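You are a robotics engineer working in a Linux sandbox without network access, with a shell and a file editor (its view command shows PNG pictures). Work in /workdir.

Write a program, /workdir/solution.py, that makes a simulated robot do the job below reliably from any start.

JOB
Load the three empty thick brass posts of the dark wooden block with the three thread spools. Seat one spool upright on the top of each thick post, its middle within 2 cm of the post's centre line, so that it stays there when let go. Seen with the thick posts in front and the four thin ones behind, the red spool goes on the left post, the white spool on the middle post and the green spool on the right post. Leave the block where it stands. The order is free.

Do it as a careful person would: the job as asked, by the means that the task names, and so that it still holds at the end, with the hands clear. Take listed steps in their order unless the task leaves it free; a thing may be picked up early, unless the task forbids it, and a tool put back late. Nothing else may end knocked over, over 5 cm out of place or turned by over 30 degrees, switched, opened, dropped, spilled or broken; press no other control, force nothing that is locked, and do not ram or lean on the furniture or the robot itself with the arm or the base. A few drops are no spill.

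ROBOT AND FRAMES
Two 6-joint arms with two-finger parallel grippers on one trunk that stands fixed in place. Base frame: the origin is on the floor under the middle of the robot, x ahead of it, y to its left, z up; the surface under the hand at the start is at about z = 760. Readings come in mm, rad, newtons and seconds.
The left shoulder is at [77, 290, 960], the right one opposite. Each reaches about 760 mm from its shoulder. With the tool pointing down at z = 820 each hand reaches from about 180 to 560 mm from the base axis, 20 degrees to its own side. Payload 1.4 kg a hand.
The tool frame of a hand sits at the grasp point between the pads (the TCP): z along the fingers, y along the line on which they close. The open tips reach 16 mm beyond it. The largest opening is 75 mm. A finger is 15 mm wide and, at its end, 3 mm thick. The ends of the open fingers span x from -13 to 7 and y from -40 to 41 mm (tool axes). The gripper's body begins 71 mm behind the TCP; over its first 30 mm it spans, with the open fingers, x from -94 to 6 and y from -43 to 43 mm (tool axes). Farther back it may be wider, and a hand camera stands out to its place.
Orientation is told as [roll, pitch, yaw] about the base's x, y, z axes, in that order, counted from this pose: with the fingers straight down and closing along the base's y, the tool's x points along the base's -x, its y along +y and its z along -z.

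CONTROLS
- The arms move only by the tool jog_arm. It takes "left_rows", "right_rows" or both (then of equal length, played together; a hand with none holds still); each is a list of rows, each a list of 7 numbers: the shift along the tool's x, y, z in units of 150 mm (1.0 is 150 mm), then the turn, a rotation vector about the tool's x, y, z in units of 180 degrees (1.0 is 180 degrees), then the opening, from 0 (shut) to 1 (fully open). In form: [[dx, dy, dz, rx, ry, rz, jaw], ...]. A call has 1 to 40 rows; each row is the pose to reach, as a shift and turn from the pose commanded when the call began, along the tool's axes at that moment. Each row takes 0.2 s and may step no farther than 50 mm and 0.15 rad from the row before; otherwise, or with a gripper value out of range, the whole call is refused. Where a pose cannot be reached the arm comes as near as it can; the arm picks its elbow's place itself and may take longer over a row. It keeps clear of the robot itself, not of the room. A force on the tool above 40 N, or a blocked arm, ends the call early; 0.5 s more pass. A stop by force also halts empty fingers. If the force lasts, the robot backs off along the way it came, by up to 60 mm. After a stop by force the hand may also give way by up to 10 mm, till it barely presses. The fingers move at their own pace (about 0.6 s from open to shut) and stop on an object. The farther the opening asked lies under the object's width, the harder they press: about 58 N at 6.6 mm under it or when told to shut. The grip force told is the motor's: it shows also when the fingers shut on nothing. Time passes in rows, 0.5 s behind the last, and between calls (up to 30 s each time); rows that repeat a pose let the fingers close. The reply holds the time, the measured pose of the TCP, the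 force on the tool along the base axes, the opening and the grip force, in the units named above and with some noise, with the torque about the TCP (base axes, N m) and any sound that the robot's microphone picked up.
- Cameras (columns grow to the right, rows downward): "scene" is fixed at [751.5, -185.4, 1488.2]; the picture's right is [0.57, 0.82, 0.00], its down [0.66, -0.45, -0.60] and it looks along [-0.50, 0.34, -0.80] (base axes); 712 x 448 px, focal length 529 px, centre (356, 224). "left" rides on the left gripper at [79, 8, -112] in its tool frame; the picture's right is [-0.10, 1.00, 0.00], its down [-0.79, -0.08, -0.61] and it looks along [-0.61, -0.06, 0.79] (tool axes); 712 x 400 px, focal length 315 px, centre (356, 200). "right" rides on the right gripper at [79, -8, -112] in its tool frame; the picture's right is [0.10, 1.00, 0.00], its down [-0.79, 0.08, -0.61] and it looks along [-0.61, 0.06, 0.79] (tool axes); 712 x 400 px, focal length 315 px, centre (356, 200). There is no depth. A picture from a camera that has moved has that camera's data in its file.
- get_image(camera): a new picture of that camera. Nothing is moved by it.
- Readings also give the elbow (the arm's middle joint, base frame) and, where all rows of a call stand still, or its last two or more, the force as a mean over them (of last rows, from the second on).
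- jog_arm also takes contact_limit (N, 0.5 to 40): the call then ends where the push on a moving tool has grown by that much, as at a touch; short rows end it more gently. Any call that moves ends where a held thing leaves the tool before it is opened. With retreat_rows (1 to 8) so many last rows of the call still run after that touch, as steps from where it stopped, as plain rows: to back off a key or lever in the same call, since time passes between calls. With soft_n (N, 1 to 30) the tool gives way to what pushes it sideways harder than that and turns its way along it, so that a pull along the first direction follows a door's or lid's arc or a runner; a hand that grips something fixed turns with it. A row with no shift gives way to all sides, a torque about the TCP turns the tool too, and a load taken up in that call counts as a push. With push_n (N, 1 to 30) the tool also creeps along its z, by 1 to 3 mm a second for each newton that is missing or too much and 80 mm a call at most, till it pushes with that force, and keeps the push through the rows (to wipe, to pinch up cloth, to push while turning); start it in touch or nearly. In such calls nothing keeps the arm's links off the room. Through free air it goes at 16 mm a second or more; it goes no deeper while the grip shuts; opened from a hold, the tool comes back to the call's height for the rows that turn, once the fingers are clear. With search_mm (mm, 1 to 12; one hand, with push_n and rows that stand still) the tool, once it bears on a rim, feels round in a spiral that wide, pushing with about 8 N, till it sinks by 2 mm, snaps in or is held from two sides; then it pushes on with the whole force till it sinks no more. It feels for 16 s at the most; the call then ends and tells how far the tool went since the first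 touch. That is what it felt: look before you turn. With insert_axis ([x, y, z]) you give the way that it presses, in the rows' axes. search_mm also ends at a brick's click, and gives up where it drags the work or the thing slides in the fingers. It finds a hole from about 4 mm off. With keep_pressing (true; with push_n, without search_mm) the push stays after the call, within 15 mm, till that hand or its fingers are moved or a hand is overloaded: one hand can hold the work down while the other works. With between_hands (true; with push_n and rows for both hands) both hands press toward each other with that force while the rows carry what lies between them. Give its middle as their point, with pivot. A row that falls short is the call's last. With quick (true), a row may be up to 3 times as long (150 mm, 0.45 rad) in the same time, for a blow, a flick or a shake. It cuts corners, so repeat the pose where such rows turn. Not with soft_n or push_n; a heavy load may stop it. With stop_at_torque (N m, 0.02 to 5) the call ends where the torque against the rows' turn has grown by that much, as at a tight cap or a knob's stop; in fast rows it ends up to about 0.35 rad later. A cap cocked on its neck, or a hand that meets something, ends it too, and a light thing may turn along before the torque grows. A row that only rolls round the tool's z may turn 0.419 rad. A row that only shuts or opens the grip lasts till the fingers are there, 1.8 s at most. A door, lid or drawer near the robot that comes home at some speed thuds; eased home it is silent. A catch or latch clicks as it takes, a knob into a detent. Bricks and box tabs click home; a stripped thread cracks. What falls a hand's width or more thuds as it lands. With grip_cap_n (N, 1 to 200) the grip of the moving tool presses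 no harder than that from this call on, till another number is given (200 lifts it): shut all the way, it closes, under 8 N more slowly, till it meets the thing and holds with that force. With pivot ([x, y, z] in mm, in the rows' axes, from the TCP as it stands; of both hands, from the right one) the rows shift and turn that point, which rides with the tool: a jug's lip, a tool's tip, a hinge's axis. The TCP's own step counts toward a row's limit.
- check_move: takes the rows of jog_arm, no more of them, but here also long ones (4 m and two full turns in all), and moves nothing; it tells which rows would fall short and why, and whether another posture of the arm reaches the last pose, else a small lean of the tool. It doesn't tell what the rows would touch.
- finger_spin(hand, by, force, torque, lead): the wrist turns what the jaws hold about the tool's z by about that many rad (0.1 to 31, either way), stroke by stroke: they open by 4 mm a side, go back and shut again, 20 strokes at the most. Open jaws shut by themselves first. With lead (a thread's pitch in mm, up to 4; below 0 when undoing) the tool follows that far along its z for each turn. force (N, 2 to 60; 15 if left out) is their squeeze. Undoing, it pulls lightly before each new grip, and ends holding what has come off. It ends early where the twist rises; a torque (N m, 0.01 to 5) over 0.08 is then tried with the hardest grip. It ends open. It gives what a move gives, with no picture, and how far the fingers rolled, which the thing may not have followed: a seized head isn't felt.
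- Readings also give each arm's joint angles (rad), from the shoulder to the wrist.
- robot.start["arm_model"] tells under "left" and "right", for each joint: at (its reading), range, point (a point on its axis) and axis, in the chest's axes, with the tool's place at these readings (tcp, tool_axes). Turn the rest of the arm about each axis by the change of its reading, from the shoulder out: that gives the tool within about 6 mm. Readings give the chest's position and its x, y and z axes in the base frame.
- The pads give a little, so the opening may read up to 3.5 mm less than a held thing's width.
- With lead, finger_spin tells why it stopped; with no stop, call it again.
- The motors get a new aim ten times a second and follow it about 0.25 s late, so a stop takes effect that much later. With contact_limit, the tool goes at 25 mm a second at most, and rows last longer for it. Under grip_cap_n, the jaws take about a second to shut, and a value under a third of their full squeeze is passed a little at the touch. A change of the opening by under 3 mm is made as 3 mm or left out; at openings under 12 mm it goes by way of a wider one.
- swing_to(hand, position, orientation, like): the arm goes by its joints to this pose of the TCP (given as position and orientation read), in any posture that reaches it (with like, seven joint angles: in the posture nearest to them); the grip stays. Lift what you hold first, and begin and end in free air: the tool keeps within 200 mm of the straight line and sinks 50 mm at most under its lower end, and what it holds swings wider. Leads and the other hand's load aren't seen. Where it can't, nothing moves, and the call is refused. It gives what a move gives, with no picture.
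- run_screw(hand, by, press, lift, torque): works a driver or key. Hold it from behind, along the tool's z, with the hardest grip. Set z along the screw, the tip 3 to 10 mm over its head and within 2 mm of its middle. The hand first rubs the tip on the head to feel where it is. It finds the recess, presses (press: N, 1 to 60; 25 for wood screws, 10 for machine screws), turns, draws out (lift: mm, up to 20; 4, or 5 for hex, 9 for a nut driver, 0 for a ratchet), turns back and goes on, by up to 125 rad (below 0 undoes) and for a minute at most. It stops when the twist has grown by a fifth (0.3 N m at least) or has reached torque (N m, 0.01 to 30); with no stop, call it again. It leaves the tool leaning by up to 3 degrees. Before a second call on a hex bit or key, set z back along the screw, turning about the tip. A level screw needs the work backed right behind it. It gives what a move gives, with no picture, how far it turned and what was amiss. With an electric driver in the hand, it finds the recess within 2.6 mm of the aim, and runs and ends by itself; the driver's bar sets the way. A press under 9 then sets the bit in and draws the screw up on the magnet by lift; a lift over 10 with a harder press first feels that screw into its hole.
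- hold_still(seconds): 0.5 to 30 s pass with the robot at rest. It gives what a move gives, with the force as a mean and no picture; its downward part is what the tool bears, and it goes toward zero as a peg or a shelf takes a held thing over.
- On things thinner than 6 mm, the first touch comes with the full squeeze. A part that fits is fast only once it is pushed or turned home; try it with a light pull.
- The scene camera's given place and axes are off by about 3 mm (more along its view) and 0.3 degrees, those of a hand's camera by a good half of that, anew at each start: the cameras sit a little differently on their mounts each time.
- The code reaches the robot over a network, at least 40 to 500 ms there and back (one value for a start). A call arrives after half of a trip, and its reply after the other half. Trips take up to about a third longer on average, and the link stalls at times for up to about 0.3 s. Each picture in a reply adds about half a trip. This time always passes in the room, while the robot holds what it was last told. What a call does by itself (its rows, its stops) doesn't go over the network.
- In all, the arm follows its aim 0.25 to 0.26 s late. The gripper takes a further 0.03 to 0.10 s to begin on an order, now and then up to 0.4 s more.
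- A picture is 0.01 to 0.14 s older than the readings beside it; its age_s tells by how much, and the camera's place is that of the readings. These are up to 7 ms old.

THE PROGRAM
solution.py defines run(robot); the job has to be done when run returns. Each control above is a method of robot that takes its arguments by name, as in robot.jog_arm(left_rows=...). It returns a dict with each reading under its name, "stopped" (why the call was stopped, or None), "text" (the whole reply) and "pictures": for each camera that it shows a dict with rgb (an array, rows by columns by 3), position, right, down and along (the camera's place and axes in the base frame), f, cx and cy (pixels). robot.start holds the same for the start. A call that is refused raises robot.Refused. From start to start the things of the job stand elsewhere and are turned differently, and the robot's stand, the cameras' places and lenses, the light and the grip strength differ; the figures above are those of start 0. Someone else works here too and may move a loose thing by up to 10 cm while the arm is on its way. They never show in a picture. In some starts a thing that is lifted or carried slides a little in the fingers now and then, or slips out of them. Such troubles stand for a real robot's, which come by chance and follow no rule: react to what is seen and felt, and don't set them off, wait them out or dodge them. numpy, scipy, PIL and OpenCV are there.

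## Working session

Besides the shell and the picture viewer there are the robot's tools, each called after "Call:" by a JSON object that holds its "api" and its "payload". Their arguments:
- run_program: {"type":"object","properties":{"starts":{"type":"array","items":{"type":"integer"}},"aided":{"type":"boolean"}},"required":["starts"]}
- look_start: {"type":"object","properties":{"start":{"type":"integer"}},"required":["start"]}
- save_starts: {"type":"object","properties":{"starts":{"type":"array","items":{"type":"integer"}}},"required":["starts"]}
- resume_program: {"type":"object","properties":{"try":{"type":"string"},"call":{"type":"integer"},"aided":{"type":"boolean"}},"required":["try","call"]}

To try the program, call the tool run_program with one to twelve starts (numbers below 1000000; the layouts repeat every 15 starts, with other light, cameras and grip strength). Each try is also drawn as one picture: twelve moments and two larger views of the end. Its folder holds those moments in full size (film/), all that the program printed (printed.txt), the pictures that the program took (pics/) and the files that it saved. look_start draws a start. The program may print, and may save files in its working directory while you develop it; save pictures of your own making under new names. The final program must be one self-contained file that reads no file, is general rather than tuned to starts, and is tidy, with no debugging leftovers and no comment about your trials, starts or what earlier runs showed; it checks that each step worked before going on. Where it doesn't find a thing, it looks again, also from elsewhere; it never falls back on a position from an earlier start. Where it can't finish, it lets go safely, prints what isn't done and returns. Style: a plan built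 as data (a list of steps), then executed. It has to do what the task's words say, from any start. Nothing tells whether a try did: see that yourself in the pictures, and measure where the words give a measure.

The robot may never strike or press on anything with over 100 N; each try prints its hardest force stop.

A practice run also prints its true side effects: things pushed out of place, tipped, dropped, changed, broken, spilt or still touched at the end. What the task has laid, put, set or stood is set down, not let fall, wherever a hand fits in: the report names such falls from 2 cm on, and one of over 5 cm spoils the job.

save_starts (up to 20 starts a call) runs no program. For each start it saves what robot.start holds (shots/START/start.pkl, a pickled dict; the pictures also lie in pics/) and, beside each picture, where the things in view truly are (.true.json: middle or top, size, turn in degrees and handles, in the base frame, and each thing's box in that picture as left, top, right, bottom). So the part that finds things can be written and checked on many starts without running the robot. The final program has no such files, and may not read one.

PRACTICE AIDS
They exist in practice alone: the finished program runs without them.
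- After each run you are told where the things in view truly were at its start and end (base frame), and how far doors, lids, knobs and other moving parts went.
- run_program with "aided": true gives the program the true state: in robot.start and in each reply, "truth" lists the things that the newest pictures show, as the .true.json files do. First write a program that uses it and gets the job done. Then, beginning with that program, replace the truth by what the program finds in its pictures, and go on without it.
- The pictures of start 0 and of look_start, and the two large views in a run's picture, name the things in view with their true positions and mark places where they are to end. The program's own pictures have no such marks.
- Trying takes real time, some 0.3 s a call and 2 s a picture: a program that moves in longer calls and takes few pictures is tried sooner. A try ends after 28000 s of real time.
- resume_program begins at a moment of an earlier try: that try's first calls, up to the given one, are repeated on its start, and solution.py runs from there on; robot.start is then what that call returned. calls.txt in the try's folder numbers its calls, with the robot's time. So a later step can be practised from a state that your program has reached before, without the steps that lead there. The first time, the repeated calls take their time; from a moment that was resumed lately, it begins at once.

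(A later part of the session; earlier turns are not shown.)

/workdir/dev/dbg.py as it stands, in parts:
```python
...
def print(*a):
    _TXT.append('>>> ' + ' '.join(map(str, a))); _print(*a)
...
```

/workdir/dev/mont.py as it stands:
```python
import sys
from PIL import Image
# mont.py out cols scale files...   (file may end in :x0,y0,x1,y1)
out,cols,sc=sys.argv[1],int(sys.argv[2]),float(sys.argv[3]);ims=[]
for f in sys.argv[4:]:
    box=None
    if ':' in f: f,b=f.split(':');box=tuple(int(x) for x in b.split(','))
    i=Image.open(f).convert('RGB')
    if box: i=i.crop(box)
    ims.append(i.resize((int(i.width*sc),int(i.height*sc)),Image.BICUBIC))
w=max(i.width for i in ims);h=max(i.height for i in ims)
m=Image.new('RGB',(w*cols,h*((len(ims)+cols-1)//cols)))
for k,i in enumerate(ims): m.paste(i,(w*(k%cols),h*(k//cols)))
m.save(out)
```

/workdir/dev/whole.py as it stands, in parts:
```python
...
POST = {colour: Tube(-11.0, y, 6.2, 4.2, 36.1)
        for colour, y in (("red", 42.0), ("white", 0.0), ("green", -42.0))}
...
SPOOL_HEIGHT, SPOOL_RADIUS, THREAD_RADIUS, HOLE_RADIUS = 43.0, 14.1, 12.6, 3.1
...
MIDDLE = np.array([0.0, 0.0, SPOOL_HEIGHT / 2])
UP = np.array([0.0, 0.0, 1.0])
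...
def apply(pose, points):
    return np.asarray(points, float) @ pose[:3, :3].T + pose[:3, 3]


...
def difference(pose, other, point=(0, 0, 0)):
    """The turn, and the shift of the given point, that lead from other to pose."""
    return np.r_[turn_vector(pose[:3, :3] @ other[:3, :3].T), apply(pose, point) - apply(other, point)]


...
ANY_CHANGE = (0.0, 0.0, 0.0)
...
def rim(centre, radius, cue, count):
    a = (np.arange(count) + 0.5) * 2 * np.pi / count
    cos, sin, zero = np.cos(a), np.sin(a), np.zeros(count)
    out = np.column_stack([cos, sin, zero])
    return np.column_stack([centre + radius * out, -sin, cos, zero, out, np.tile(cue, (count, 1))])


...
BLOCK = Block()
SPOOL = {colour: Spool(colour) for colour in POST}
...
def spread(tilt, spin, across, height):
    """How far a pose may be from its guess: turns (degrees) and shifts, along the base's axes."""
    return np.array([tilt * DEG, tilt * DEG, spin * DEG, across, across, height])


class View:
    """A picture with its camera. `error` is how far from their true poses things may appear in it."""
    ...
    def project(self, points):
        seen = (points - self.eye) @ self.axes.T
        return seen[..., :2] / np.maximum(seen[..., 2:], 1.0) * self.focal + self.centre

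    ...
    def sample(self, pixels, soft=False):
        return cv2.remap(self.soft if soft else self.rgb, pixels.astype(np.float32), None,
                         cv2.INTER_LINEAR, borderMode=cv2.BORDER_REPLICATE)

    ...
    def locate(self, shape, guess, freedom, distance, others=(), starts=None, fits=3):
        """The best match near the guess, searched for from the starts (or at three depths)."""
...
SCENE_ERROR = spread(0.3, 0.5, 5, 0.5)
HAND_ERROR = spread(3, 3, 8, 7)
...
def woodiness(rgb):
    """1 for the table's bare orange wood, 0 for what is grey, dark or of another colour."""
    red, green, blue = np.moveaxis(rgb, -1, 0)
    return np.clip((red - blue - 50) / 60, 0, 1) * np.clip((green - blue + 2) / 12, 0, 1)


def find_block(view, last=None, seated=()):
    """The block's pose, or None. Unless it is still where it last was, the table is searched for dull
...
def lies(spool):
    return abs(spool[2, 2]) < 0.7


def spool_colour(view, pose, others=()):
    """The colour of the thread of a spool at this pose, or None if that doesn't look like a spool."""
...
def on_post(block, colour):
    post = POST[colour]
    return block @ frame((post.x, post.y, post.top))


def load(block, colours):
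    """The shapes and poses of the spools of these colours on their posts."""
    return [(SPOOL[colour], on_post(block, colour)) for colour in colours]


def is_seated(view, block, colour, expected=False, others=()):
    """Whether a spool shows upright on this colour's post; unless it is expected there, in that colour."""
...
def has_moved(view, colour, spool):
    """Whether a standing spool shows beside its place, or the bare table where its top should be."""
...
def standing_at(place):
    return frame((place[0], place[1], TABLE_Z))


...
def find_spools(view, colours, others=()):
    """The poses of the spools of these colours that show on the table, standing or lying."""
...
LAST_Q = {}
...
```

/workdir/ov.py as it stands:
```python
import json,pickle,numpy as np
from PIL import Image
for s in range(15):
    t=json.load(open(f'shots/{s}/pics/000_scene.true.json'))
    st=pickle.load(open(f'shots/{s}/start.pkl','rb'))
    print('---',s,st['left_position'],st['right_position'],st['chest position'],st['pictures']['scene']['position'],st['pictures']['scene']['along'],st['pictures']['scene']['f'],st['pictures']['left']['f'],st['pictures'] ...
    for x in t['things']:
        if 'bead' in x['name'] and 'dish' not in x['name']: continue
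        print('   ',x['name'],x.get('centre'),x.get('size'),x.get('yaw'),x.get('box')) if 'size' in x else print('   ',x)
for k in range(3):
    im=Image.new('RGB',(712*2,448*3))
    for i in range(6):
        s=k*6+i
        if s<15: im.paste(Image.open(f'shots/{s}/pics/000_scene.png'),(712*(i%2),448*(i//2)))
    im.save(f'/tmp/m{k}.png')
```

```bash
cd /workdir; cat dev/p2_arm.py; cat dev/dbg.py; cat dev/build.sh
```

```text
# ---------------------------------------------------------------- the arms

TOOL_DOWN = np.diag([-1.0, 1.0, -1.0])
WIDEST = 75.0
BASE, SHOULDER = 0, 1
SLACK = np.array([4.5, 13.0, 8.0, 5.0, 6.0, 6.0]) * 1e-3   # how far each joint trails its aim
REVERSAL_COST = np.array([1.5, 2.0, 1.0, 0.6, 0.6, 0.2]) ** 2  # scatter (mm^2) from turning it back

# A finger in the tool's frame, with y counted outwards from its pad.
FINGER = np.array([(x, y, z) for z, back, front, thick in
                   ((16, -8, 5, 3), (8, -12, 7, 4), (0, -14, 8, 5), (-10, -21, 9, 8),
                    (-20, -28, 10, 11), (-38, -45, 11, 20), (-62, -60, 12, 27))
                   for x in (back, (back + front) / 2, front) for y in (0, thick)], float)
HAND_CAMERA = np.array([79.0, 0.0, -112.0])
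HOUSING = np.array([(x, y, -62) for x in (-94, -45) for y in (-65, 0, 65)] +
                   [(85 + x, y, -120 + z) for x in (-22, 22) for y in (-28, 0, 28) for z in (-22, 22)], float)


class Setback(Exception):
    """A step didn't work out. The hands are cleared, and the plan is made anew."""


def hand_axes(heading, tilt):
    """Fingers that close level and lean forwards from straight down, towards the heading."""
    return turn(UP * heading) @ turn((0, -tilt, 0)) @ TOOL_DOWN


def lifted(pose, height):
    return frame(UP * height) @ pose


def fingers(opening):
    return [(FINGER + (0, opening / 2, 0)) * (1, side, 1) for side in (1, -1)]


def between(start, end, pace):
    """Poses along the straight way from start to end, at most pace mm and 0.1 rad apart."""
    change = difference(end, start)
    count = int(max(1, np.ceil(np.linalg.norm(change[3:]) / pace), np.ceil(np.linalg.norm(change[:3]) / 0.1)))
    return [displaced(start, change * k / count) for k in range(1, count + 1)]


class Arm:
    def __init__(self, robot, side):
        self.robot, self.side, self.sign = robot, side, 1 if side == "left" else -1
        model = robot.start["arm_model"][side]
        chest = frame(robot.start["chest position"], np.array(robot.start["chest axes"]).T)
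        live = [i for i, axis in enumerate(model["axis"]) if any(axis)]
        self.points = apply(chest, np.array(model["point"])[live])
        self.axes = unit(np.array(model["axis"])[live] @ chest[:3, :3].T)
        self.crossing = np.cross(np.eye(3), self.axes[:, None])     # each axis' cross product as a matrix
        self.rest = np.array(model["at"])[live]
        self.limits = np.array(model["range"])[live]
        self.tool = chest @ frame_along(model["tcp"], np.array(model["tool_axes"][2]), model["tool_axes"][0])
        self.read(robot.start)
        self.aim = self.pose            # the pose last commanded
        self.opening = self.width       # the opening last commanded
        self.error = np.zeros(6)        # how things near the hand appear turned and shifted to its camera

    def read(self, reply):
        axes = Rotation.from_euler("xyz", reply[self.side + "_orientation"]).as_matrix() @ TOOL_DOWN
        self.pose = frame(reply[self.side + "_position"], axes)
        self.width = reply[self.side + "_grip_width"]

    def bearing(self, place):
        """The heading from the arm's base to a place."""
        return heading_of(place - self.points[0])

    def forward(self, joints, point=(0, 0, 0)):
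        """The tool's pose at these joint angles, and how each joint turns it and shifts the point."""
        chain, axes, points = np.eye(4), [], []
        angles = (joints - self.rest)[:, None, None]
        rotations = np.eye(3) + np.sin(angles) * self.crossing + (1 - np.cos(angles)) * self.crossing @ self.crossing
        for on_axis, axis, rotation in zip(self.points, self.axes, rotations):
            axes.append(chain[:3, :3] @ axis)
            points.append(apply(chain, on_axis))
            chain = chain @ frame(on_axis - rotation @ on_axis, rotation)
        pose = chain @ self.tool
        return pose, np.hstack([axes, np.cross(axes, apply(pose, point) - points)]).T

    def solve(self, pose):
        """The joint angles for a pose, elbow up, or None if it is out of reach."""
        joints = np.array([-self.sign * self.bearing(pose[:3, 3]), 0.6, 1.6, 0.5, 1.57, 0.0])
        weights = np.array([200, 200, 200, 1, 1, 1.0])
        for _ in range(25):
            now, slope = self.forward(joints)
            miss, slope = difference(pose, now) * weights, slope * weights[:, None]
            if np.linalg.norm(miss) < 0.02:
                return joints
            step = np.linalg.solve(slope.T @ slope + 20 * np.eye(6), slope.T @ miss)
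            joints, before = np.clip(joints + step / max(1, np.abs(step).max() / 0.6), *self.limits.T), joints
            if np.abs(joints - before).max() < 1e-3 and np.linalg.norm(miss) > 3:
                break
        return None

    def room(self, pose):
        """How far the joints stay from their limits, and the elbow from straight; below 0: too near."""
        joints = self.solve(pose)
        if joints is None:
            return -1.0
        return min(np.min(joints - self.limits[:, 0]) - 0.08, np.min(self.limits[:, 1] - joints) - 0.08,
                   joints[2] - 0.4)

    def route(self, goal, level):
        """Waypoints that rise to the level, cross over and come down to the goal. On the way the wrist's
        joints turn evenly from their first angles to their last, so they never meet their limits."""
        first, last = self.solve(self.aim), self.solve(goal)
        if first is None or last is None:
            raise Setback(f"the {self.side} arm can't get there")
        start, end = (lifted(pose, max(level - pose[2, 3], 0)) for pose in (self.aim, goal))
        crossing, way = [start] + between(start, end, 28), []
        for share, pose in zip(np.linspace(0, 1, len(crossing)), crossing):
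            joints = first + share * (last - first)
            for _ in range(5):
                now, slope = self.forward(joints)
                slope = slope[3:, :3]
                joints[:3] += np.linalg.solve(slope.T @ slope + 200 * np.eye(3), slope.T @ (pose - now)[:3, 3])
            way.append(self.forward(joints)[0])
        ends = self.aim, goal
        return [pose for pose in way if all(np.abs(pose - end).max() > 0.05 for end in ends)] + [goal]

    def lead(self):
        """The joint angles, and how far each joint's aim lies beyond its angle."""
        joints, aimed = self.solve(self.pose), self.solve(self.aim)
        if joints is None or aimed is None:
            raise Setback(f"the {self.side} arm is at the end of its reach")
        return joints, aimed - joints

    def play(self, poses):
        """Command the poses one after the other. Any stop ends the move with a Setback."""
        for first in range(0, len(poses), 40):
            steps = [inverse(self.aim) @ pose for pose in poses[first:first + 40]]
            rows = [np.r_[s[:3, 3] / 150, turn_vector(s[:3, :3]) / np.pi, min(self.opening / WIDEST, 1)].tolist()
                    for s in steps]
            reply = self.robot.jog_arm(**{self.side + "_rows": rows})
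            self.read(reply)
            self.aim = self.aim @ steps[-1]
            behind = difference(self.aim, self.pose)
            if reply["stopped"] or np.linalg.norm(behind[3:]) > 25 or np.linalg.norm(behind[:3]) > 4 * DEG:
                self.aim = self.pose
                raise Setback(f"the {self.side} arm stopped: {reply['stopped'] or 'it fell short'}")
        joints, lead = self.lead()
        if np.any(np.abs(lead) > 1.5 * SLACK):
            self.aim = self.forward(joints + np.clip(lead, -1.5 * SLACK, 1.5 * SLACK))[0]

    def move(self, *waypoints, pace=30.0):
        """Go through the waypoints, aiming past the last by as much as the joints will trail."""
        path = [self.aim, *waypoints]
        before, after = self.solve(path[-2]), self.solve(path[-1])
        if before is not None and after is not None:
            path[-1] = self.forward(after + 0.7 * np.clip(after - before, -SLACK, SLACK))[0]
        self.play([pose for a, b in zip(path, path[1:]) for pose in between(a, b, pace)])

    def swing(self, angle):
        """Turn the whole arm outwards about its base."""
        joints, step = self.lead()[0], -np.eye(6)[BASE] * angle
        self.move(*(self.forward(joints + share * step)[0] for share in np.linspace(0, 1, 13)[1:]))

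    def step_joints(self, step):
        """Turn some joints by a little, taking up their slack first, and leave the others' aims alone."""
        joints, lead = self.lead()
        push = np.sign(step) * np.maximum(np.sign(step) * lead, 0.85 * SLACK)
        self.play(between(self.aim, self.forward(joints + np.where(step == 0, lead, step + push))[0], 6.0))

    def creep(self, target, tolerance, point=(0, 0, 0)):
        """Close in on a nearby pose by the readings, with the joints that do so most surely."""
        weights = tolerance[3] / tolerance
        for _ in range(4):
            miss = difference(target, self.pose, point)
            if np.all(np.abs(miss) < tolerance):
                return
            joints, lead = self.lead()
            miss, slope = miss * weights, self.forward(joints, point)[1] * weights[:, None]
            options = []
            for pattern in range(1, 64):
                used = (pattern >> np.arange(6)) & 1
                step = np.linalg.solve((slope * used).T @ (slope * used) + 100 * np.eye(6), (slope * used).T @ miss)
                scatter = np.where(step * lead > 0, 0.02, 0.3 * REVERSAL_COST) @ used
                options.append((np.sum((slope @ step - miss) ** 2) + scatter, step))
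            self.step_joints(min(options, key=lambda option: option[0])[1])

    def shoulder_step(self, rise):
        """The step of the shoulder alone that raises the tool by this much."""
        step = np.eye(6)[SHOULDER]
        return step * rise / (self.forward(self.lead()[0])[1] @ step)[5]

    def above(self, pose, height):
        """The pose from which the tool sinks by this height into the given one."""
        return displaced(pose, self.forward(self.lead()[0])[1] @ self.shoulder_step(height))

    def sink(self, depth):
        """Lower the tool with the shoulder alone, so that it doesn't skid when it meets something."""
        self.step_joints(self.shoulder_step(-depth))

    def touch_down(self, depth):
        """Sink by this depth, then step by step until the tool no longer follows."""
        self.sink(depth)
        for _ in range(10):
            height = self.pose[2, 3]
            self.sink(3.5)
            if height - self.pose[2, 3] < 1.2:
                return
        raise Setback(f"the {self.side} hand meets no table")

    def grip(self, opening):
        self.opening = opening
        self.play([self.aim] * 5)

    def look(self):
        view = View(self.robot.get_image(camera=self.side)["pictures"][self.side], HAND_ERROR)
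        for finger in fingers(self.width):
            view.mask(apply(self.pose, finger))
        view.blind = cv2.dilate(view.blind, np.ones((7, 7), np.uint8))
        return view

    def apparent(self, pose):
        """Where a thing near the hand is expected to appear to its camera."""
        return displaced(pose, self.error)


import pickle, time as _time, traceback as _tb
np.set_printoptions(precision=1, suppress=True, linewidth=200)
_LOG, _TXT = [], []
_run = run
class _Spy:
    def __init__(s, r): s._r = r; s.start = r.start; s.Refused = r.Refused; s.truth = None; s.n = 0; s.t = 0; s.pic = None; s.armed = False
    def jog_arm(s, **k):
        key = next(iter(k)); rows = k[key]
        if s.armed and rows[0][6] == 0 and len(rows) >= 4:
            s.armed = False; at = _RNG.integers(0, len(rows))
            for r in rows[at:at + 4]: r[6] = 0.5
            s._r.jog_arm(**k); s.n += 1; _TXT.append(f'{s.n} SABOTAGE row {at} of {len(rows)}')
            k = {key: [[0, 0, 0, 0, 0, 0, 0]] * 4}
        rep = s._r.jog_arm(**k); s.n += 1; s.t = rep['time']
        s.text = rep['text']
        if 'short' in s.text or 'reach' in s.text: _TXT.append(f"{s.n:3d} TEXT " + ' '.join(l for l in s.text.splitlines() if 'short' in l or 'reach' in l)[:400])
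        if rep['stopped']: _TXT.append(f"{s.n:3d} STOP {rep['stopped']}")
        snd = [l for l in rep['text'].splitlines() if 'sound' in l.lower() or 'heard' in l.lower()]
        if snd: _TXT.append(f"{s.n:3d} {snd}")
        return rep
    def get_image(s, **k):
        rep = s._r.get_image(**k); s.n += 1; s.truth = rep.get('truth'); s.pic = rep['pictures'][k['camera']]
        return rep
    def __getattr__(s, k): s.n += 1; return getattr(s._r, k)
def _note(self, tag, **k):
    r = self.robot; o = f'{r.n:3d} t{r.t:5.1f} {tag}'
    m = k.get('match')
    if 'state' in k:
        import copy; self = copy.copy(self); self.block, self.spools, self.seated = k['state']
    if m: o += f" q{m.quality:.2f}"
    if tag == 'pick' and m.pose is not None:
        sp = spun(m.pose, k['true'][:3, 0])
        o += f" {k['colour']} {k['arm'].side} miss {apply(inverse(sp), k['arm'].pose[:3, 3]) - k['hold'][:3, 3]} err {difference(sp, k['true'])[3:]}"
    if tag == 'near' and m.pose is not None:
        c = spool_colour(k['view'], m.pose); o += f" {k['colour']}={c} {LAST_Q.get('rgb')}"
    if tag == 'hold' and m.pose is not None:
        h = SEATING_HOLD @ inverse(self.holder.pose) @ m.pose
        o += f" w{self.holder.width} mid {apply(h, MIDDLE) - MIDDLE} lean {np.degrees(h[:2, 2])}"
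    if tag in ('survey', 'after'):
        o += " " + ' '.join(f"{a.replace('seated ', 's')[:2]}{b[:2] if a == 'block' else b}" for a, b in LAST_Q.items() if a != 'rgb') + f" {[c[0] for c in self.seated]} " + ' '.join(f"{c}{apply(p, MIDDLE).round()}{'L%d' % np.degrees(heading_of(p[:3, 2])) if lies(p) else ''}" for c, p in self.spools.items() if c not in self.seated)
        if self.block is not None: o += f" block {self.block[:3, 3]}"
        LAST_Q.clear()
    if 'spool' in k: o += f" {k.get('gap')} foot {k['spool'][:3, 3]} lean {np.degrees(k['spool'][:2, 2])}"
    if 'text' in k: o += ' ' + k['text']
    if r.truth and tag in ('seat', 'after'):
        b = [t for t in r.truth if 'stand' in t['name']]
        if b:
            B = frame(np.array(b[0]['centre']) - [0, 0, 20], turn(UP * (b[0]['yaw'] + 90) * DEG))
            for t in r.truth:
                if t['name'] == 'thread spool' and t['centre'][2] > 800:
                    p = apply(inverse(B), t['centre']); y = min((42, 0, -42), key=lambda y: abs(y - p[1]))
                    if y == POST[self.held_colour].y: o += f" TRUE{p - [-11.45, y - 0.3, 57.6]}t{t['tilt']}"
    if r.truth and tag in ('inspect', 'survey'):
        o += ''.join(f" T{t['centre']}t{t['tilt']}" for t in r.truth if t['name'] == 'thread spool' and t['tilt'] > 10)
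    _TXT.append(o)
    _LOG.append(dict(tag=tag, n=r.n, pic={**{a: b for a, b in r.pic.items() if a != 'rgb'}, 'sum': int(np.asarray(r.pic['rgb'])[:3].sum())} if r.pic else None, truth=r.truth,
                     pose=m.pose if m else None, q=m.quality if m else None, colour=k.get('colour') or self.held_colour, stage=k.get('gap'),
                     others=[(getattr(s, 'colour', 'block'), p) for s, p in k.get('others', [])],
                     arms={a.side: (a.pose, a.width) for a in self.arms}, spool=k.get('spool'), block=self.block, spools=dict(self.spools)))
Job.note = _note
_play = Arm.play
def _lplay(s, poses):
    a0, j0 = s.solve(s.aim), s.solve(s.pose)
    try: _play(s, poses)
    finally: _LOG.append(dict(tag='play', n=s.robot.n, side=s.side, a0=a0, j0=j0, a1=s.solve(poses[-1]), j1=s.solve(s.pose), rows=len(poses), width=s.width))
Arm.play = _lplay
_RNG = np.random.default_rng()
SABOTAGE = []
_seat = Job.seat
def _sseat(self, colour):
    if colour in SABOTAGE: SABOTAGE.remove(colour); self.robot.armed = True
    _seat(self, colour)
Job.seat = _sseat
_print = print
def print(*a):
    _TXT.append('>>> ' + ' '.join(map(str, a))); _print(*a)
def run(robot):
    t = _time.process_time()
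    try: _run(_Spy(robot))
    finally:
        pickle.dump(_LOG, open('log.pkl', 'wb')); _TXT.append(f'cpu {_time.process_time() - t:.1f}')
        open('notes.txt', 'w').write('\n'.join(_TXT) + '\n')
cd /workdir; cat dev/p1_vision.py dev/p2_arm.py dev/p3_job.py > dev/whole.py; cat dev/whole.py dev/dbg.py > solution.py; python3 -c "import solution"
```

View /workdir/runs/023_start6049/film.png

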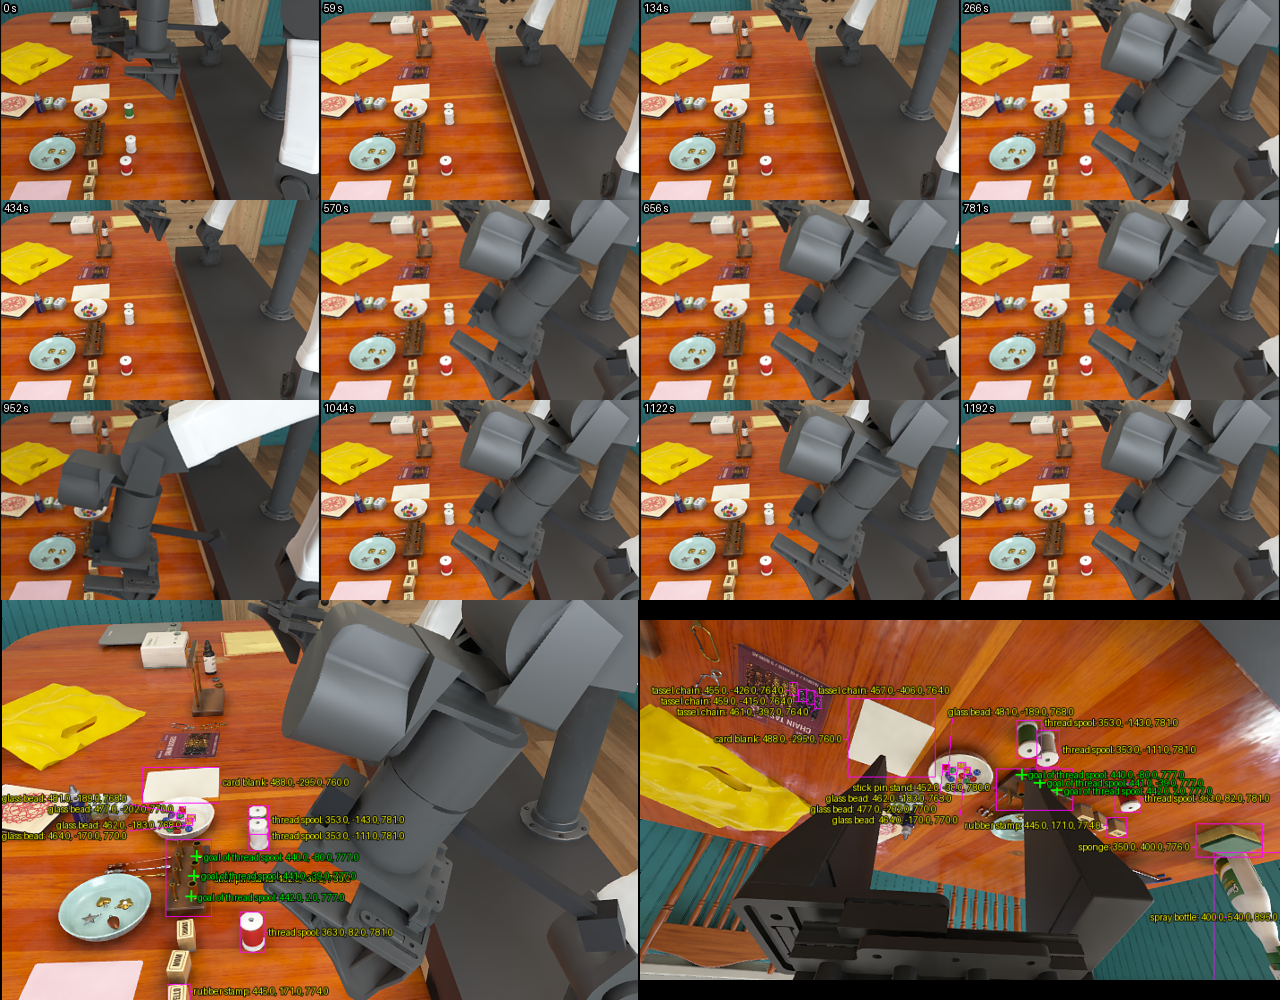

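```bash
cd /workdir; r=runs/023_start6049; head -50 $r/calls.txt | cut -c1-160; python3 dev/mont.py pics/m.png 3 0.75 $r/pics/003_scene.png $r/pics/006_scene.png $r/pics/007_right.png $r/pics/010_right.png $r/pics/013_right.png $r/pics/015_right.png $r/pics/018_right.png $r/pics/021_right.png $r/pics/022_scene.png $r/pics/024_right.png $r/pics/038_scene.png $r/pics/041_scene.png; cat $r/pics/003_scene.json
```

```text
1 2.3 s jog_arm
2 4.5 s jog_arm
3 4.5 s get_image
4 19.7 s jog_arm
5 19.8 s get_image
6 20.2 s get_image
7 22.7 s jog_arm
8 23.4 s jog_arm
9 23.5 s get_image
10 25.0 s jog_arm
11 25.1 s get_image
12 26.2 s jog_arm
13 26.2 s get_image
14 28.3 s jog_arm
15 29.5 s jog_arm
16 29.6 s get_image
17 31.9 s jog_arm
18 32.0 s get_image
19 32.7 s get_image
20 36.3 s jog_arm
21 36.4 s get_image
22 38.0 s jog_arm
23 39.0 s jog_arm
24 39.8 s jog_arm
25 40.8 s jog_arm
26 41.6 s jog_arm
27 42.4 s jog_arm
28 43.2 s jog_arm
29 45.4 s jog_arm
30 47.1 s jog_arm
31 51.4 s jog_arm
32 51.4 s get_image
33 59.4 s jog_arm
34 59.4 s get_image
35 62.5 s jog_arm
36 66.8 s jog_arm
37 66.8 s get_image
38 69.4 s jog_arm
39 73.8 s jog_arm
40 73.9 s get_image
41 76.3 s jog_arm
42 81.3 s jog_arm
43 81.4 s get_image
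44 84.2 s jog_arm
45 88.8 s jog_arm
46 88.9 s get_image
47 91.8 s jog_arm
48 96.7 s jog_arm
49 96.7 s get_image
50 100.0 s jog_arm
{"position": [326.7, 547.3, 1310.7], "right": [-0.994, 0.1093, 0.0], "down": [0.063, 0.5728, -0.8173], "along": [-0.0893, -0.8124, -0.5762], "f": 615.4, "cx": 356.0, "cy": 224.0, "age_s": 0.03}
```

View /workdir/pics/m.png

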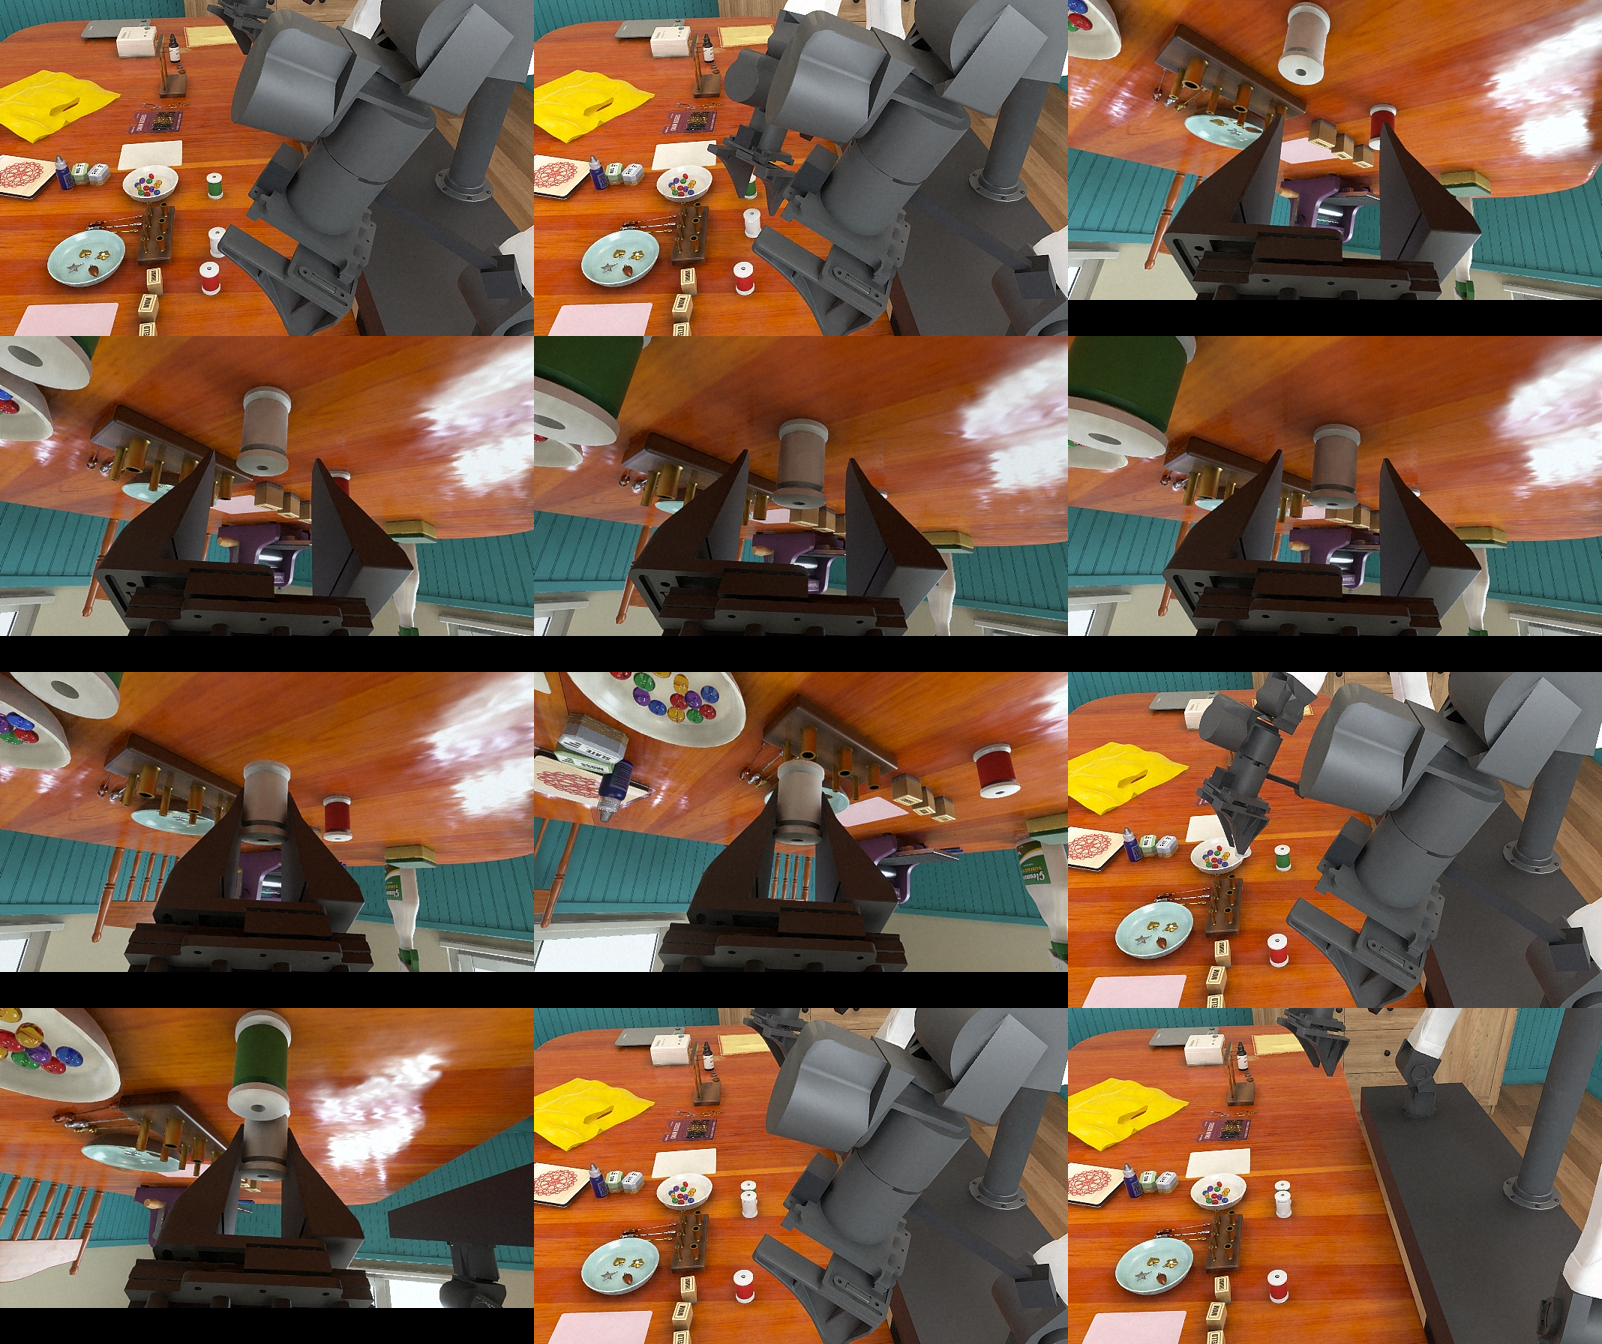

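```bash
cd /workdir; r=runs/023_start6049; python3 dev/mont.py pics/m.png 3 0.75 $r/pics/045_left.png $r/pics/049_right.png $r/pics/053_left.png $r/pics/057_right.png $r/pics/061_left.png $r/pics/065_right.png $r/pics/069_left.png $r/pics/072_right.png $r/pics/076_right.png $r/pics/079_scene.png $r/pics/111_right.png $r/pics/115_right.png; ls $r/pics | grep png | grep -v ^000 | sed 's/.*_\(.\).*/\1/' | tr -d '\n'; cat dev/t_scene.py; cat dev/ov.py
```

```text
ssrrrrrrsrsslrlrlrlrrsslrlrlrlrrsslrlrlrlrrsslrlrlrlrrsslrlrlrlrrsslrlrlrlrrsslrlrlrlrrsslrlrlrlrrsslrlrlrlrrsslrlrlrlrrsslrlrlrlrrsslrlrlrlrrsslrlrlrlrrsslrlrlrlrrsslrlrlrlrimport sys,pickle,time,json,glob;sys.path.insert(0,'dev')
from whole import *
np.set_printoptions(precision=1,suppress=True,linewidth=190)
cam=sys.argv[1]
for s in [int(a) for a in sys.argv[2:]]:
    st=pickle.load(open(f'shots/{s}/start.pkl','rb'));T=json.load(open(f'shots/{s}/pics/000_scene.true.json'))['things']
    v=View(st['pictures'][cam],SCENE_ERROR if cam=='scene' else HAND_ERROR);t=time.time()
    b=find_block(v);t1=time.time();f=find_spools(v,list(POST),[(BLOCK,b)] if b is not None else []);t2=time.time()
    tb=[x for x in T if 'stand' in x['name']][0];ts=sorted([x['centre'] for x in T if 'spool' in x['name']],key=lambda c:-c[1])
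    o=f"{s} B {LAST_Q['block']} "+(f"{np.linalg.norm(apply(b,[0,0,20])-tb['centre']):.1f} {np.degrees(turn_vector(b[:3,:3]))[2]-tb['yaw']-90:.1f} |" if b is not None else 'MISSING')
    for c,tc in zip(POST,ts):
        if c in f: spool_colour(v,f[c])
        o+=f" {c[0]} {LAST_Q[c]:.2f} {np.linalg.norm(apply(f[c],MIDDLE)-tc):.1f}{'' if f[c][2,2]>.9 else 'LYING'}" if c in f else f' {c} MISSING'
    if b is not None: o+=' seated '+str([c for c in POST if is_seated(v,b,c)])+str(max(LAST_Q['seated '+c] for c in POST))
    print(o.replace(', ',' '),f'{t2-t:.0f}s')
"""ov.py run out n1 n2 ... : zoomed overlay of logged matches (n = spy call number)"""
import sys,pickle,glob,json,numpy as np,cv2
sys.path.insert(0,'dev')
from whole import *
from PIL import Image
def load_run(run):
    L=[e for e in pickle.load(open(run+'/log.pkl','rb')) if e['tag']!='play']
    pics={}
    for f in sorted(glob.glob(run+'/pics/*.json')):
        if 'true' in f: continue
        j=json.load(open(f)); pics[f]=j
    for e in L:
        if e['pic'] is None: continue
        c=[(np.linalg.norm(np.array(j['position'])-e['pic']['position'])+abs((j.get('age_s') or 0)-(e['pic'].get('age_s') or 0)),f) for f,j in pics.items() if not f.split('/')[-1].startswith('000')]
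        c=sorted(c); e['file']=c[0][1].replace('.json','.png')
        if 'sum' in e['pic'] and len(c)>1 and c[1][0]-c[0][0]<0.01:
            for d,f in c[:8]:
                f=f.replace('.json','.png')
                if int(np.array(Image.open(f).convert('RGB'))[:3].sum())==e['pic']['sum']: e['file']=f; break
    return L
def view_of(e,err=HAND_ERROR):
    p=dict(e['pic']); p['rgb']=np.array(Image.open(e['file']).convert('RGB'))
    v=View(p,err)
    return v,p['rgb']
def draw(img,v,items,S,box):
    x0,y0,x1,y1=box
    im=cv2.resize(img[y0:y1,x0:x1],None,fx=S,fy=S,interpolation=cv2.INTER_CUBIC)
    for shape,pose,others,col in items:
        pts,px,n,c=v.outline(shape,pose,others)
        for p in px: cv2.circle(im,(int((p[0]+.5-x0)*S),int((p[1]+.5-y0)*S)),1,col,-1)
    return im
if __name__=='__main__':
    run,out=sys.argv[1:3]; L=load_run(run); tiles=[]
    for n in sys.argv[3:]:
        es=[e for e in L if e['n']==int(n) and e['pose'] is not None]
        v,img=view_of(es[0]); items=[]
        for e in es:
            sh=BLOCK if e['tag']=='seat' else SPOOL[e.get('colour') or 'white']
            items.append((sh,e['pose'],[(BLOCK if c=='block' else SPOOL[c],p) for c,p in e['others']],(0,255,255) if sh is BLOCK else (0,0,255)))
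        c=v.project(apply(es[0]['pose'],MIDDLE)).astype(int); w,h=(100,90) if len(es)==1 else (130,110)
        if len(es)>1: c=c+(0,-25)
        x0=int(np.clip(c[0]-w,0,712-2*w)); y0=int(np.clip(c[1]-h,0,img.shape[0]-2*h))
        im=draw(img,v,items,300/w,(x0,y0,x0+2*w,y0+2*h)); tiles.append(cv2.resize(im,(600,524)))
    while len(tiles)%2: tiles.append(tiles[0]*0)
    Image.fromarray(np.vstack([np.hstack(tiles[i:i+2]) for i in range(0,len(tiles),2)])).save(out)
```

View /workdir/pics/m.png

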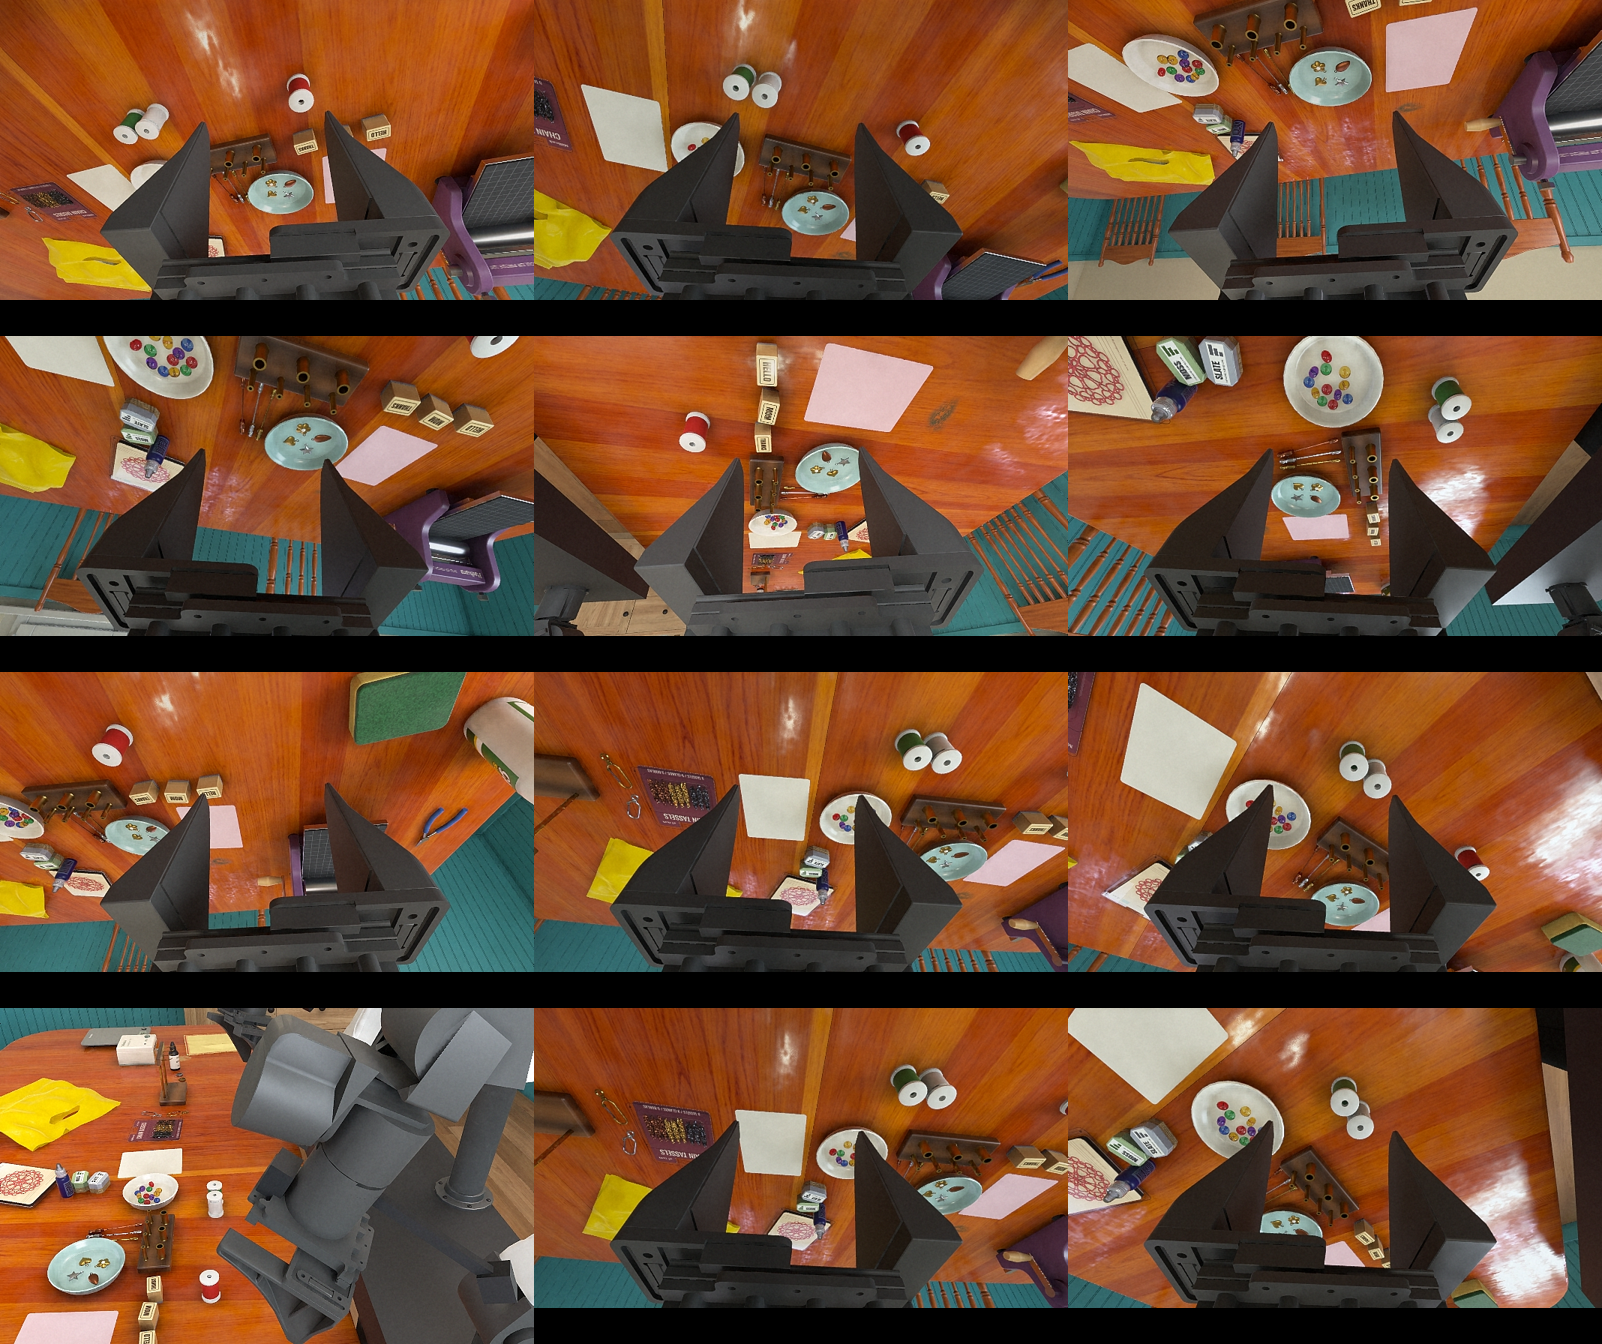

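```bash
cd /workdir; cat > dev/t6049.py <<'EOF'
import sys,json,time;sys.path.insert(0,'dev')
from whole import *
from PIL import Image
np.set_printoptions(precision=1,suppress=True,linewidth=190)
r='runs/023_start6049/pics/'
def pic(n):
    j=json.load(open(r+n+'.json')); j['rgb']=np.array(Image.open(r+n+'.png').convert('RGB')); return j
def view(n): return View(pic(n),SCENE_ERROR if 'scene' in n else HAND_ERROR)
def show(f): return {c:(apply(p,MIDDLE).round(), 'L' if lies(p) else '') for c,p in f.items()}
if __name__=='__main__':
    v=view('003_scene'); b=find_block(v); print(b[:3,3], LAST_Q)
    f=find_spools(v,list(POST),[(BLOCK,b)]); print(show(f),LAST_Q)
    v=view('006_scene')
    for c in f: print(c,has_moved(v,c,f[c]),LAST_Q['moved'])
    print(show(find_spools(v,list(POST),[(BLOCK,b)])))
    for n in ('038_scene','041_scene'):
        v=view(n); g=find_spools(v,list(POST),[(BLOCK,b)]); print(n,show(g),{c:LAST_Q[c] for c in POST})
    for n in ('045_left','049_right','065_right','072_right','076_right','115_right'):
        v=view(n); h=find_spools(v,list(POST),[]); print(n,show(h),{c:LAST_Q[c] for c in POST})
        h=find_spools(v,['green'],[(BLOCK,b)]+[(SPOOL[c],p) for c,p in g.items()]); print('   ',show(h))
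        for c,p in (('white',(353,-111)),('green',(353,-143))):
            m=v.locate(SPOOL[c],standing_at(p),np.maximum(HAND_ERROR, spread(0, 10, 0, 0)), 32)
            print('    ',c,round(m.quality,2),difference(m.pose,standing_at(p))[3:],spool_colour(v,m.pose),LAST_Q['rgb'])
EOF
sh dev/build.sh; python3 dev/t6049.py
```

```text
[448.6 -46.2 760.1] {'block': [0.58, 0.44, 0.41, 0.4]}
{'red': (array([359.,  75., 781.]), ''), 'white': (array([346.,   0., 781.]), ''), 'green': (array([ 349., -151.,  781.]), '')} {'block': [0.58, 0.44, 0.41, 0.4], 'rgb': [0.96, 0.96, 0.94], 'red': 0.92, 'white': 0.84, 'green': 1.03}
red False (0.82, np.float64(0.1))
white False (0.35, np.float64(29.8))
green False (0.44, np.float64(0.2))
{'red': (array([359.,  75., 781.]), ''), 'white': (array([344., -46., 781.]), '')}
038_scene {'red': (array([360.,  75., 781.]), ''), 'white': (array([ 349., -119.,  781.]), '')} {'red': 0.93, 'white': 0.99, 'green': 0.6}
041_scene {'red': (array([360.,  75., 781.]), ''), 'white': (array([ 349., -119.,  781.]), '')} {'red': 0.92, 'white': 1.0, 'green': 0.6}
045_left {'red': (array([356.,  98., 776.]), ''), 'white': (array([344., -93., 775.]), '')} {'red': 0.94, 'white': 0.99, 'green': 0.6}
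    {}
     white 0.9 [-9.1 16.3 -8.8] white [0.88, 0.86, 0.85]
     green 0.7 [ -8.5  14.6 -12.6] None [0.26, 0.42, 0.21]
049_right {'red': (array([367., 102., 783.]), ''), 'white': (array([351., -97., 781.]), ''), 'green': (array([ 352., -129.,  776.]), '')} {'red': 0.78, 'white': 0.83, 'green': 0.88}
    {}
     white 0.83 [-1.4 15.  -0.8] white [0.78, 0.71, 0.69]
     green 0.89 [-1.2 14.8 -5.3] green [0.27, 0.37, 0.19]
065_right {'white': (array([358., -98., 781.]), ''), 'green': (array([ 357., -129.,  779.]), '')} {'red': 0.6, 'white': 0.79, 'green': 0.94}
    {}
     white 0.69 [ 5.8 13.2  0.6] white [0.6, 0.56, 0.54]
     green 0.84 [ 5.1 14.7 -2.1] green [0.2, 0.28, 0.12]
072_right {'white': (array([ 362., -102.,  784.]), ''), 'green': (array([ 363., -133.,  781.]), '')} {'red': 0.6, 'white': 0.82, 'green': 0.86}
    {}
     white 0.73 [8.7 9.  4.1] white [0.55, 0.45, 0.38]
     green 0.8 [9.4 9.5 1.3] green [0.2, 0.24, 0.1]
076_right {'red': (array([368.,  99., 788.]), ''), 'white': (array([355., -99., 782.]), ''), 'green': (array([ 355., -130.,  778.]), '')} {'red': 0.8, 'white': 0.82, 'green': 0.98}
    {}
     white 0.82 [  2.3 -18.5  -2.3] green [0.28, 0.28, 0.12]
     green 0.88 [ 2.4 13.5 -3.4] green [0.28, 0.28, 0.12]
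115_right {'white': (array([ 354., -100.,  783.]), ''), 'green': (array([ 354., -130.,  778.]), '')} {'red': 0.6, 'white': 0.82, 'green': 0.98}
    {}
     white 0.81 [  1.3 -17.9  -3. ] green [0.3, 0.29, 0.13]
     green 0.88 [ 1.1 14.2 -3.5] green [0.3, 0.29, 0.13]
```

```bash
cd /workdir; cat > dev/t_moved.py <<'EOF'
import sys,json,glob,os,pickle;sys.path.insert(0,'dev')
from whole import *
from PIL import Image
np.set_printoptions(precision=2,suppress=True,linewidth=190)
def pic(f):
    j=json.load(open(f.replace('.png','.json'))); j['rgb']=np.array(Image.open(f).convert('RGB')); return j
out=[]
for r in sys.argv[2:]:
    fs=[f for f in sorted(glob.glob(r+'/pics/*.png')) if '/000_' not in f][:75]
    b=None
    for a,c in zip(fs,fs[1:]):
        if 'scene' in a and 'scene' in c:
            v=View(pic(a),SCENE_ERROR); b=find_block(v,b)
            if b is None: continue
            sp={k:on_post(b,k) for k in POST if is_seated(v,b,k)}
            sp.update(find_spools(v,POST.keys()-sp.keys(),[(BLOCK,b)]+[(SPOOL[k],p) for k,p in sp.items()]))
            out.append((a,c,sp))
pickle.dump(out,open(sys.argv[1],'wb'))
EOF
(time python3 dev/t_moved.py /tmp/mv1.pkl runs/021_start*) 2>&1 | grep real & (time python3 dev/t_moved.py /tmp/mv2.pkl runs/023_start*) 2>&1 | grep real; wait; grep -H Setback runs/021*/printed.txt runs/023*/printed.txt | sort | uniq -c
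```

```text
real	0m38.796s
real	1m16.959s
      1 runs/021_start210/printed.txt:Setback: the white spool is no longer where it was.
      1 runs/023_start33340/printed.txt:Setback: the white spool is no longer where it was.
      1 runs/023_start4517/printed.txt:Setback: the white spool is no longer where it was.
      1 runs/023_start6049/printed.txt:Setback: the block is no longer where it was.
     14 runs/023_start6049/printed.txt:Setback: the white spool is no longer where it was.
      1 runs/023_start8811/printed.txt:Setback: the red spool is no longer where it was.
```

```bash
cd /workdir; cat > dev/t_moved2.py <<'EOF'
import sys,json,glob,os,pickle;sys.path.insert(0,'dev')
from whole import *
from PIL import Image
def pic(f):
    j=json.load(open(f.replace('.png','.json'))); j['rgb']=np.array(Image.open(f).convert('RGB')); return j
BODY=np.vstack([rim(UP*z,8.0,ANY_CHANGE,12)[:,:3] for z in np.linspace(4,SPOOL_HEIGHT,6)])
rows=[]
for a,c,sp in pickle.load(open('/tmp/mv1.pkl','rb'))+pickle.load(open('/tmp/mv2.pkl','rb')):
    v,w=View(pic(a),SCENE_ERROR),View(pic(c),SCENE_ERROR)
    for k,p in sp.items():
        px=v.project(apply(p,BODY))[None]
        d=woodiness(w.sample(px))-woodiness(v.sample(px))
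        rows.append((float(np.mean(np.maximum(d,0))),float(np.mean(d>.5)),a.split('/')[1],os.path.basename(c),k,bool(has_moved(w,k,p)),LAST_Q['moved']))
rows.sort(reverse=True); print(len(rows))
for r in rows[:16]: print('%.2f %.2f'%r[:2],*r[2:])
print([r for r in rows[16:] if r[5]])
EOF
python3 dev/t_moved2.py
```

```text
171
1.00 1.00 021_start210 006_scene.png white True (0.31, np.float64(28.4))
1.00 1.00 021_start210 008_scene.png white True (0.31, np.float64(24.5))
1.00 1.00 023_start33340 006_scene.png white True (0.04, np.float64(27.6))
0.55 0.43 023_start4517 006_scene.png white False (0.15, np.float64(14.9))
0.49 0.49 023_start8811 046_scene.png red True (0.11, np.float64(27.5))
0.40 0.40 023_start6049 006_scene.png white False (0.35, np.float64(29.8))
0.23 0.17 021_start210 008_scene.png red False (0.85, np.float64(0.5))
0.03 0.00 023_start6049 082_scene.png red False (0.82, np.float64(0.1))
0.03 0.00 023_start6049 222_scene.png red False (0.82, np.float64(0.1))
0.02 0.00 023_start6049 006_scene.png red False (0.82, np.float64(0.1))
0.02 0.00 023_start6049 119_scene.png red False (0.82, np.float64(0.1))
0.02 0.00 023_start6049 188_scene.png red False (0.83, np.float64(0.1))
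0.02 0.00 021_start211 079_scene.png red False (0.85, np.float64(1.1))
0.02 0.00 023_start6049 154_scene.png red False (0.83, np.float64(0.1))
0.02 0.00 023_start33340 008_scene.png red False (0.88, np.float64(0.1))
0.01 0.00 023_start6049 041_scene.png red False (0.82, np.float64(0.1))
[]
```

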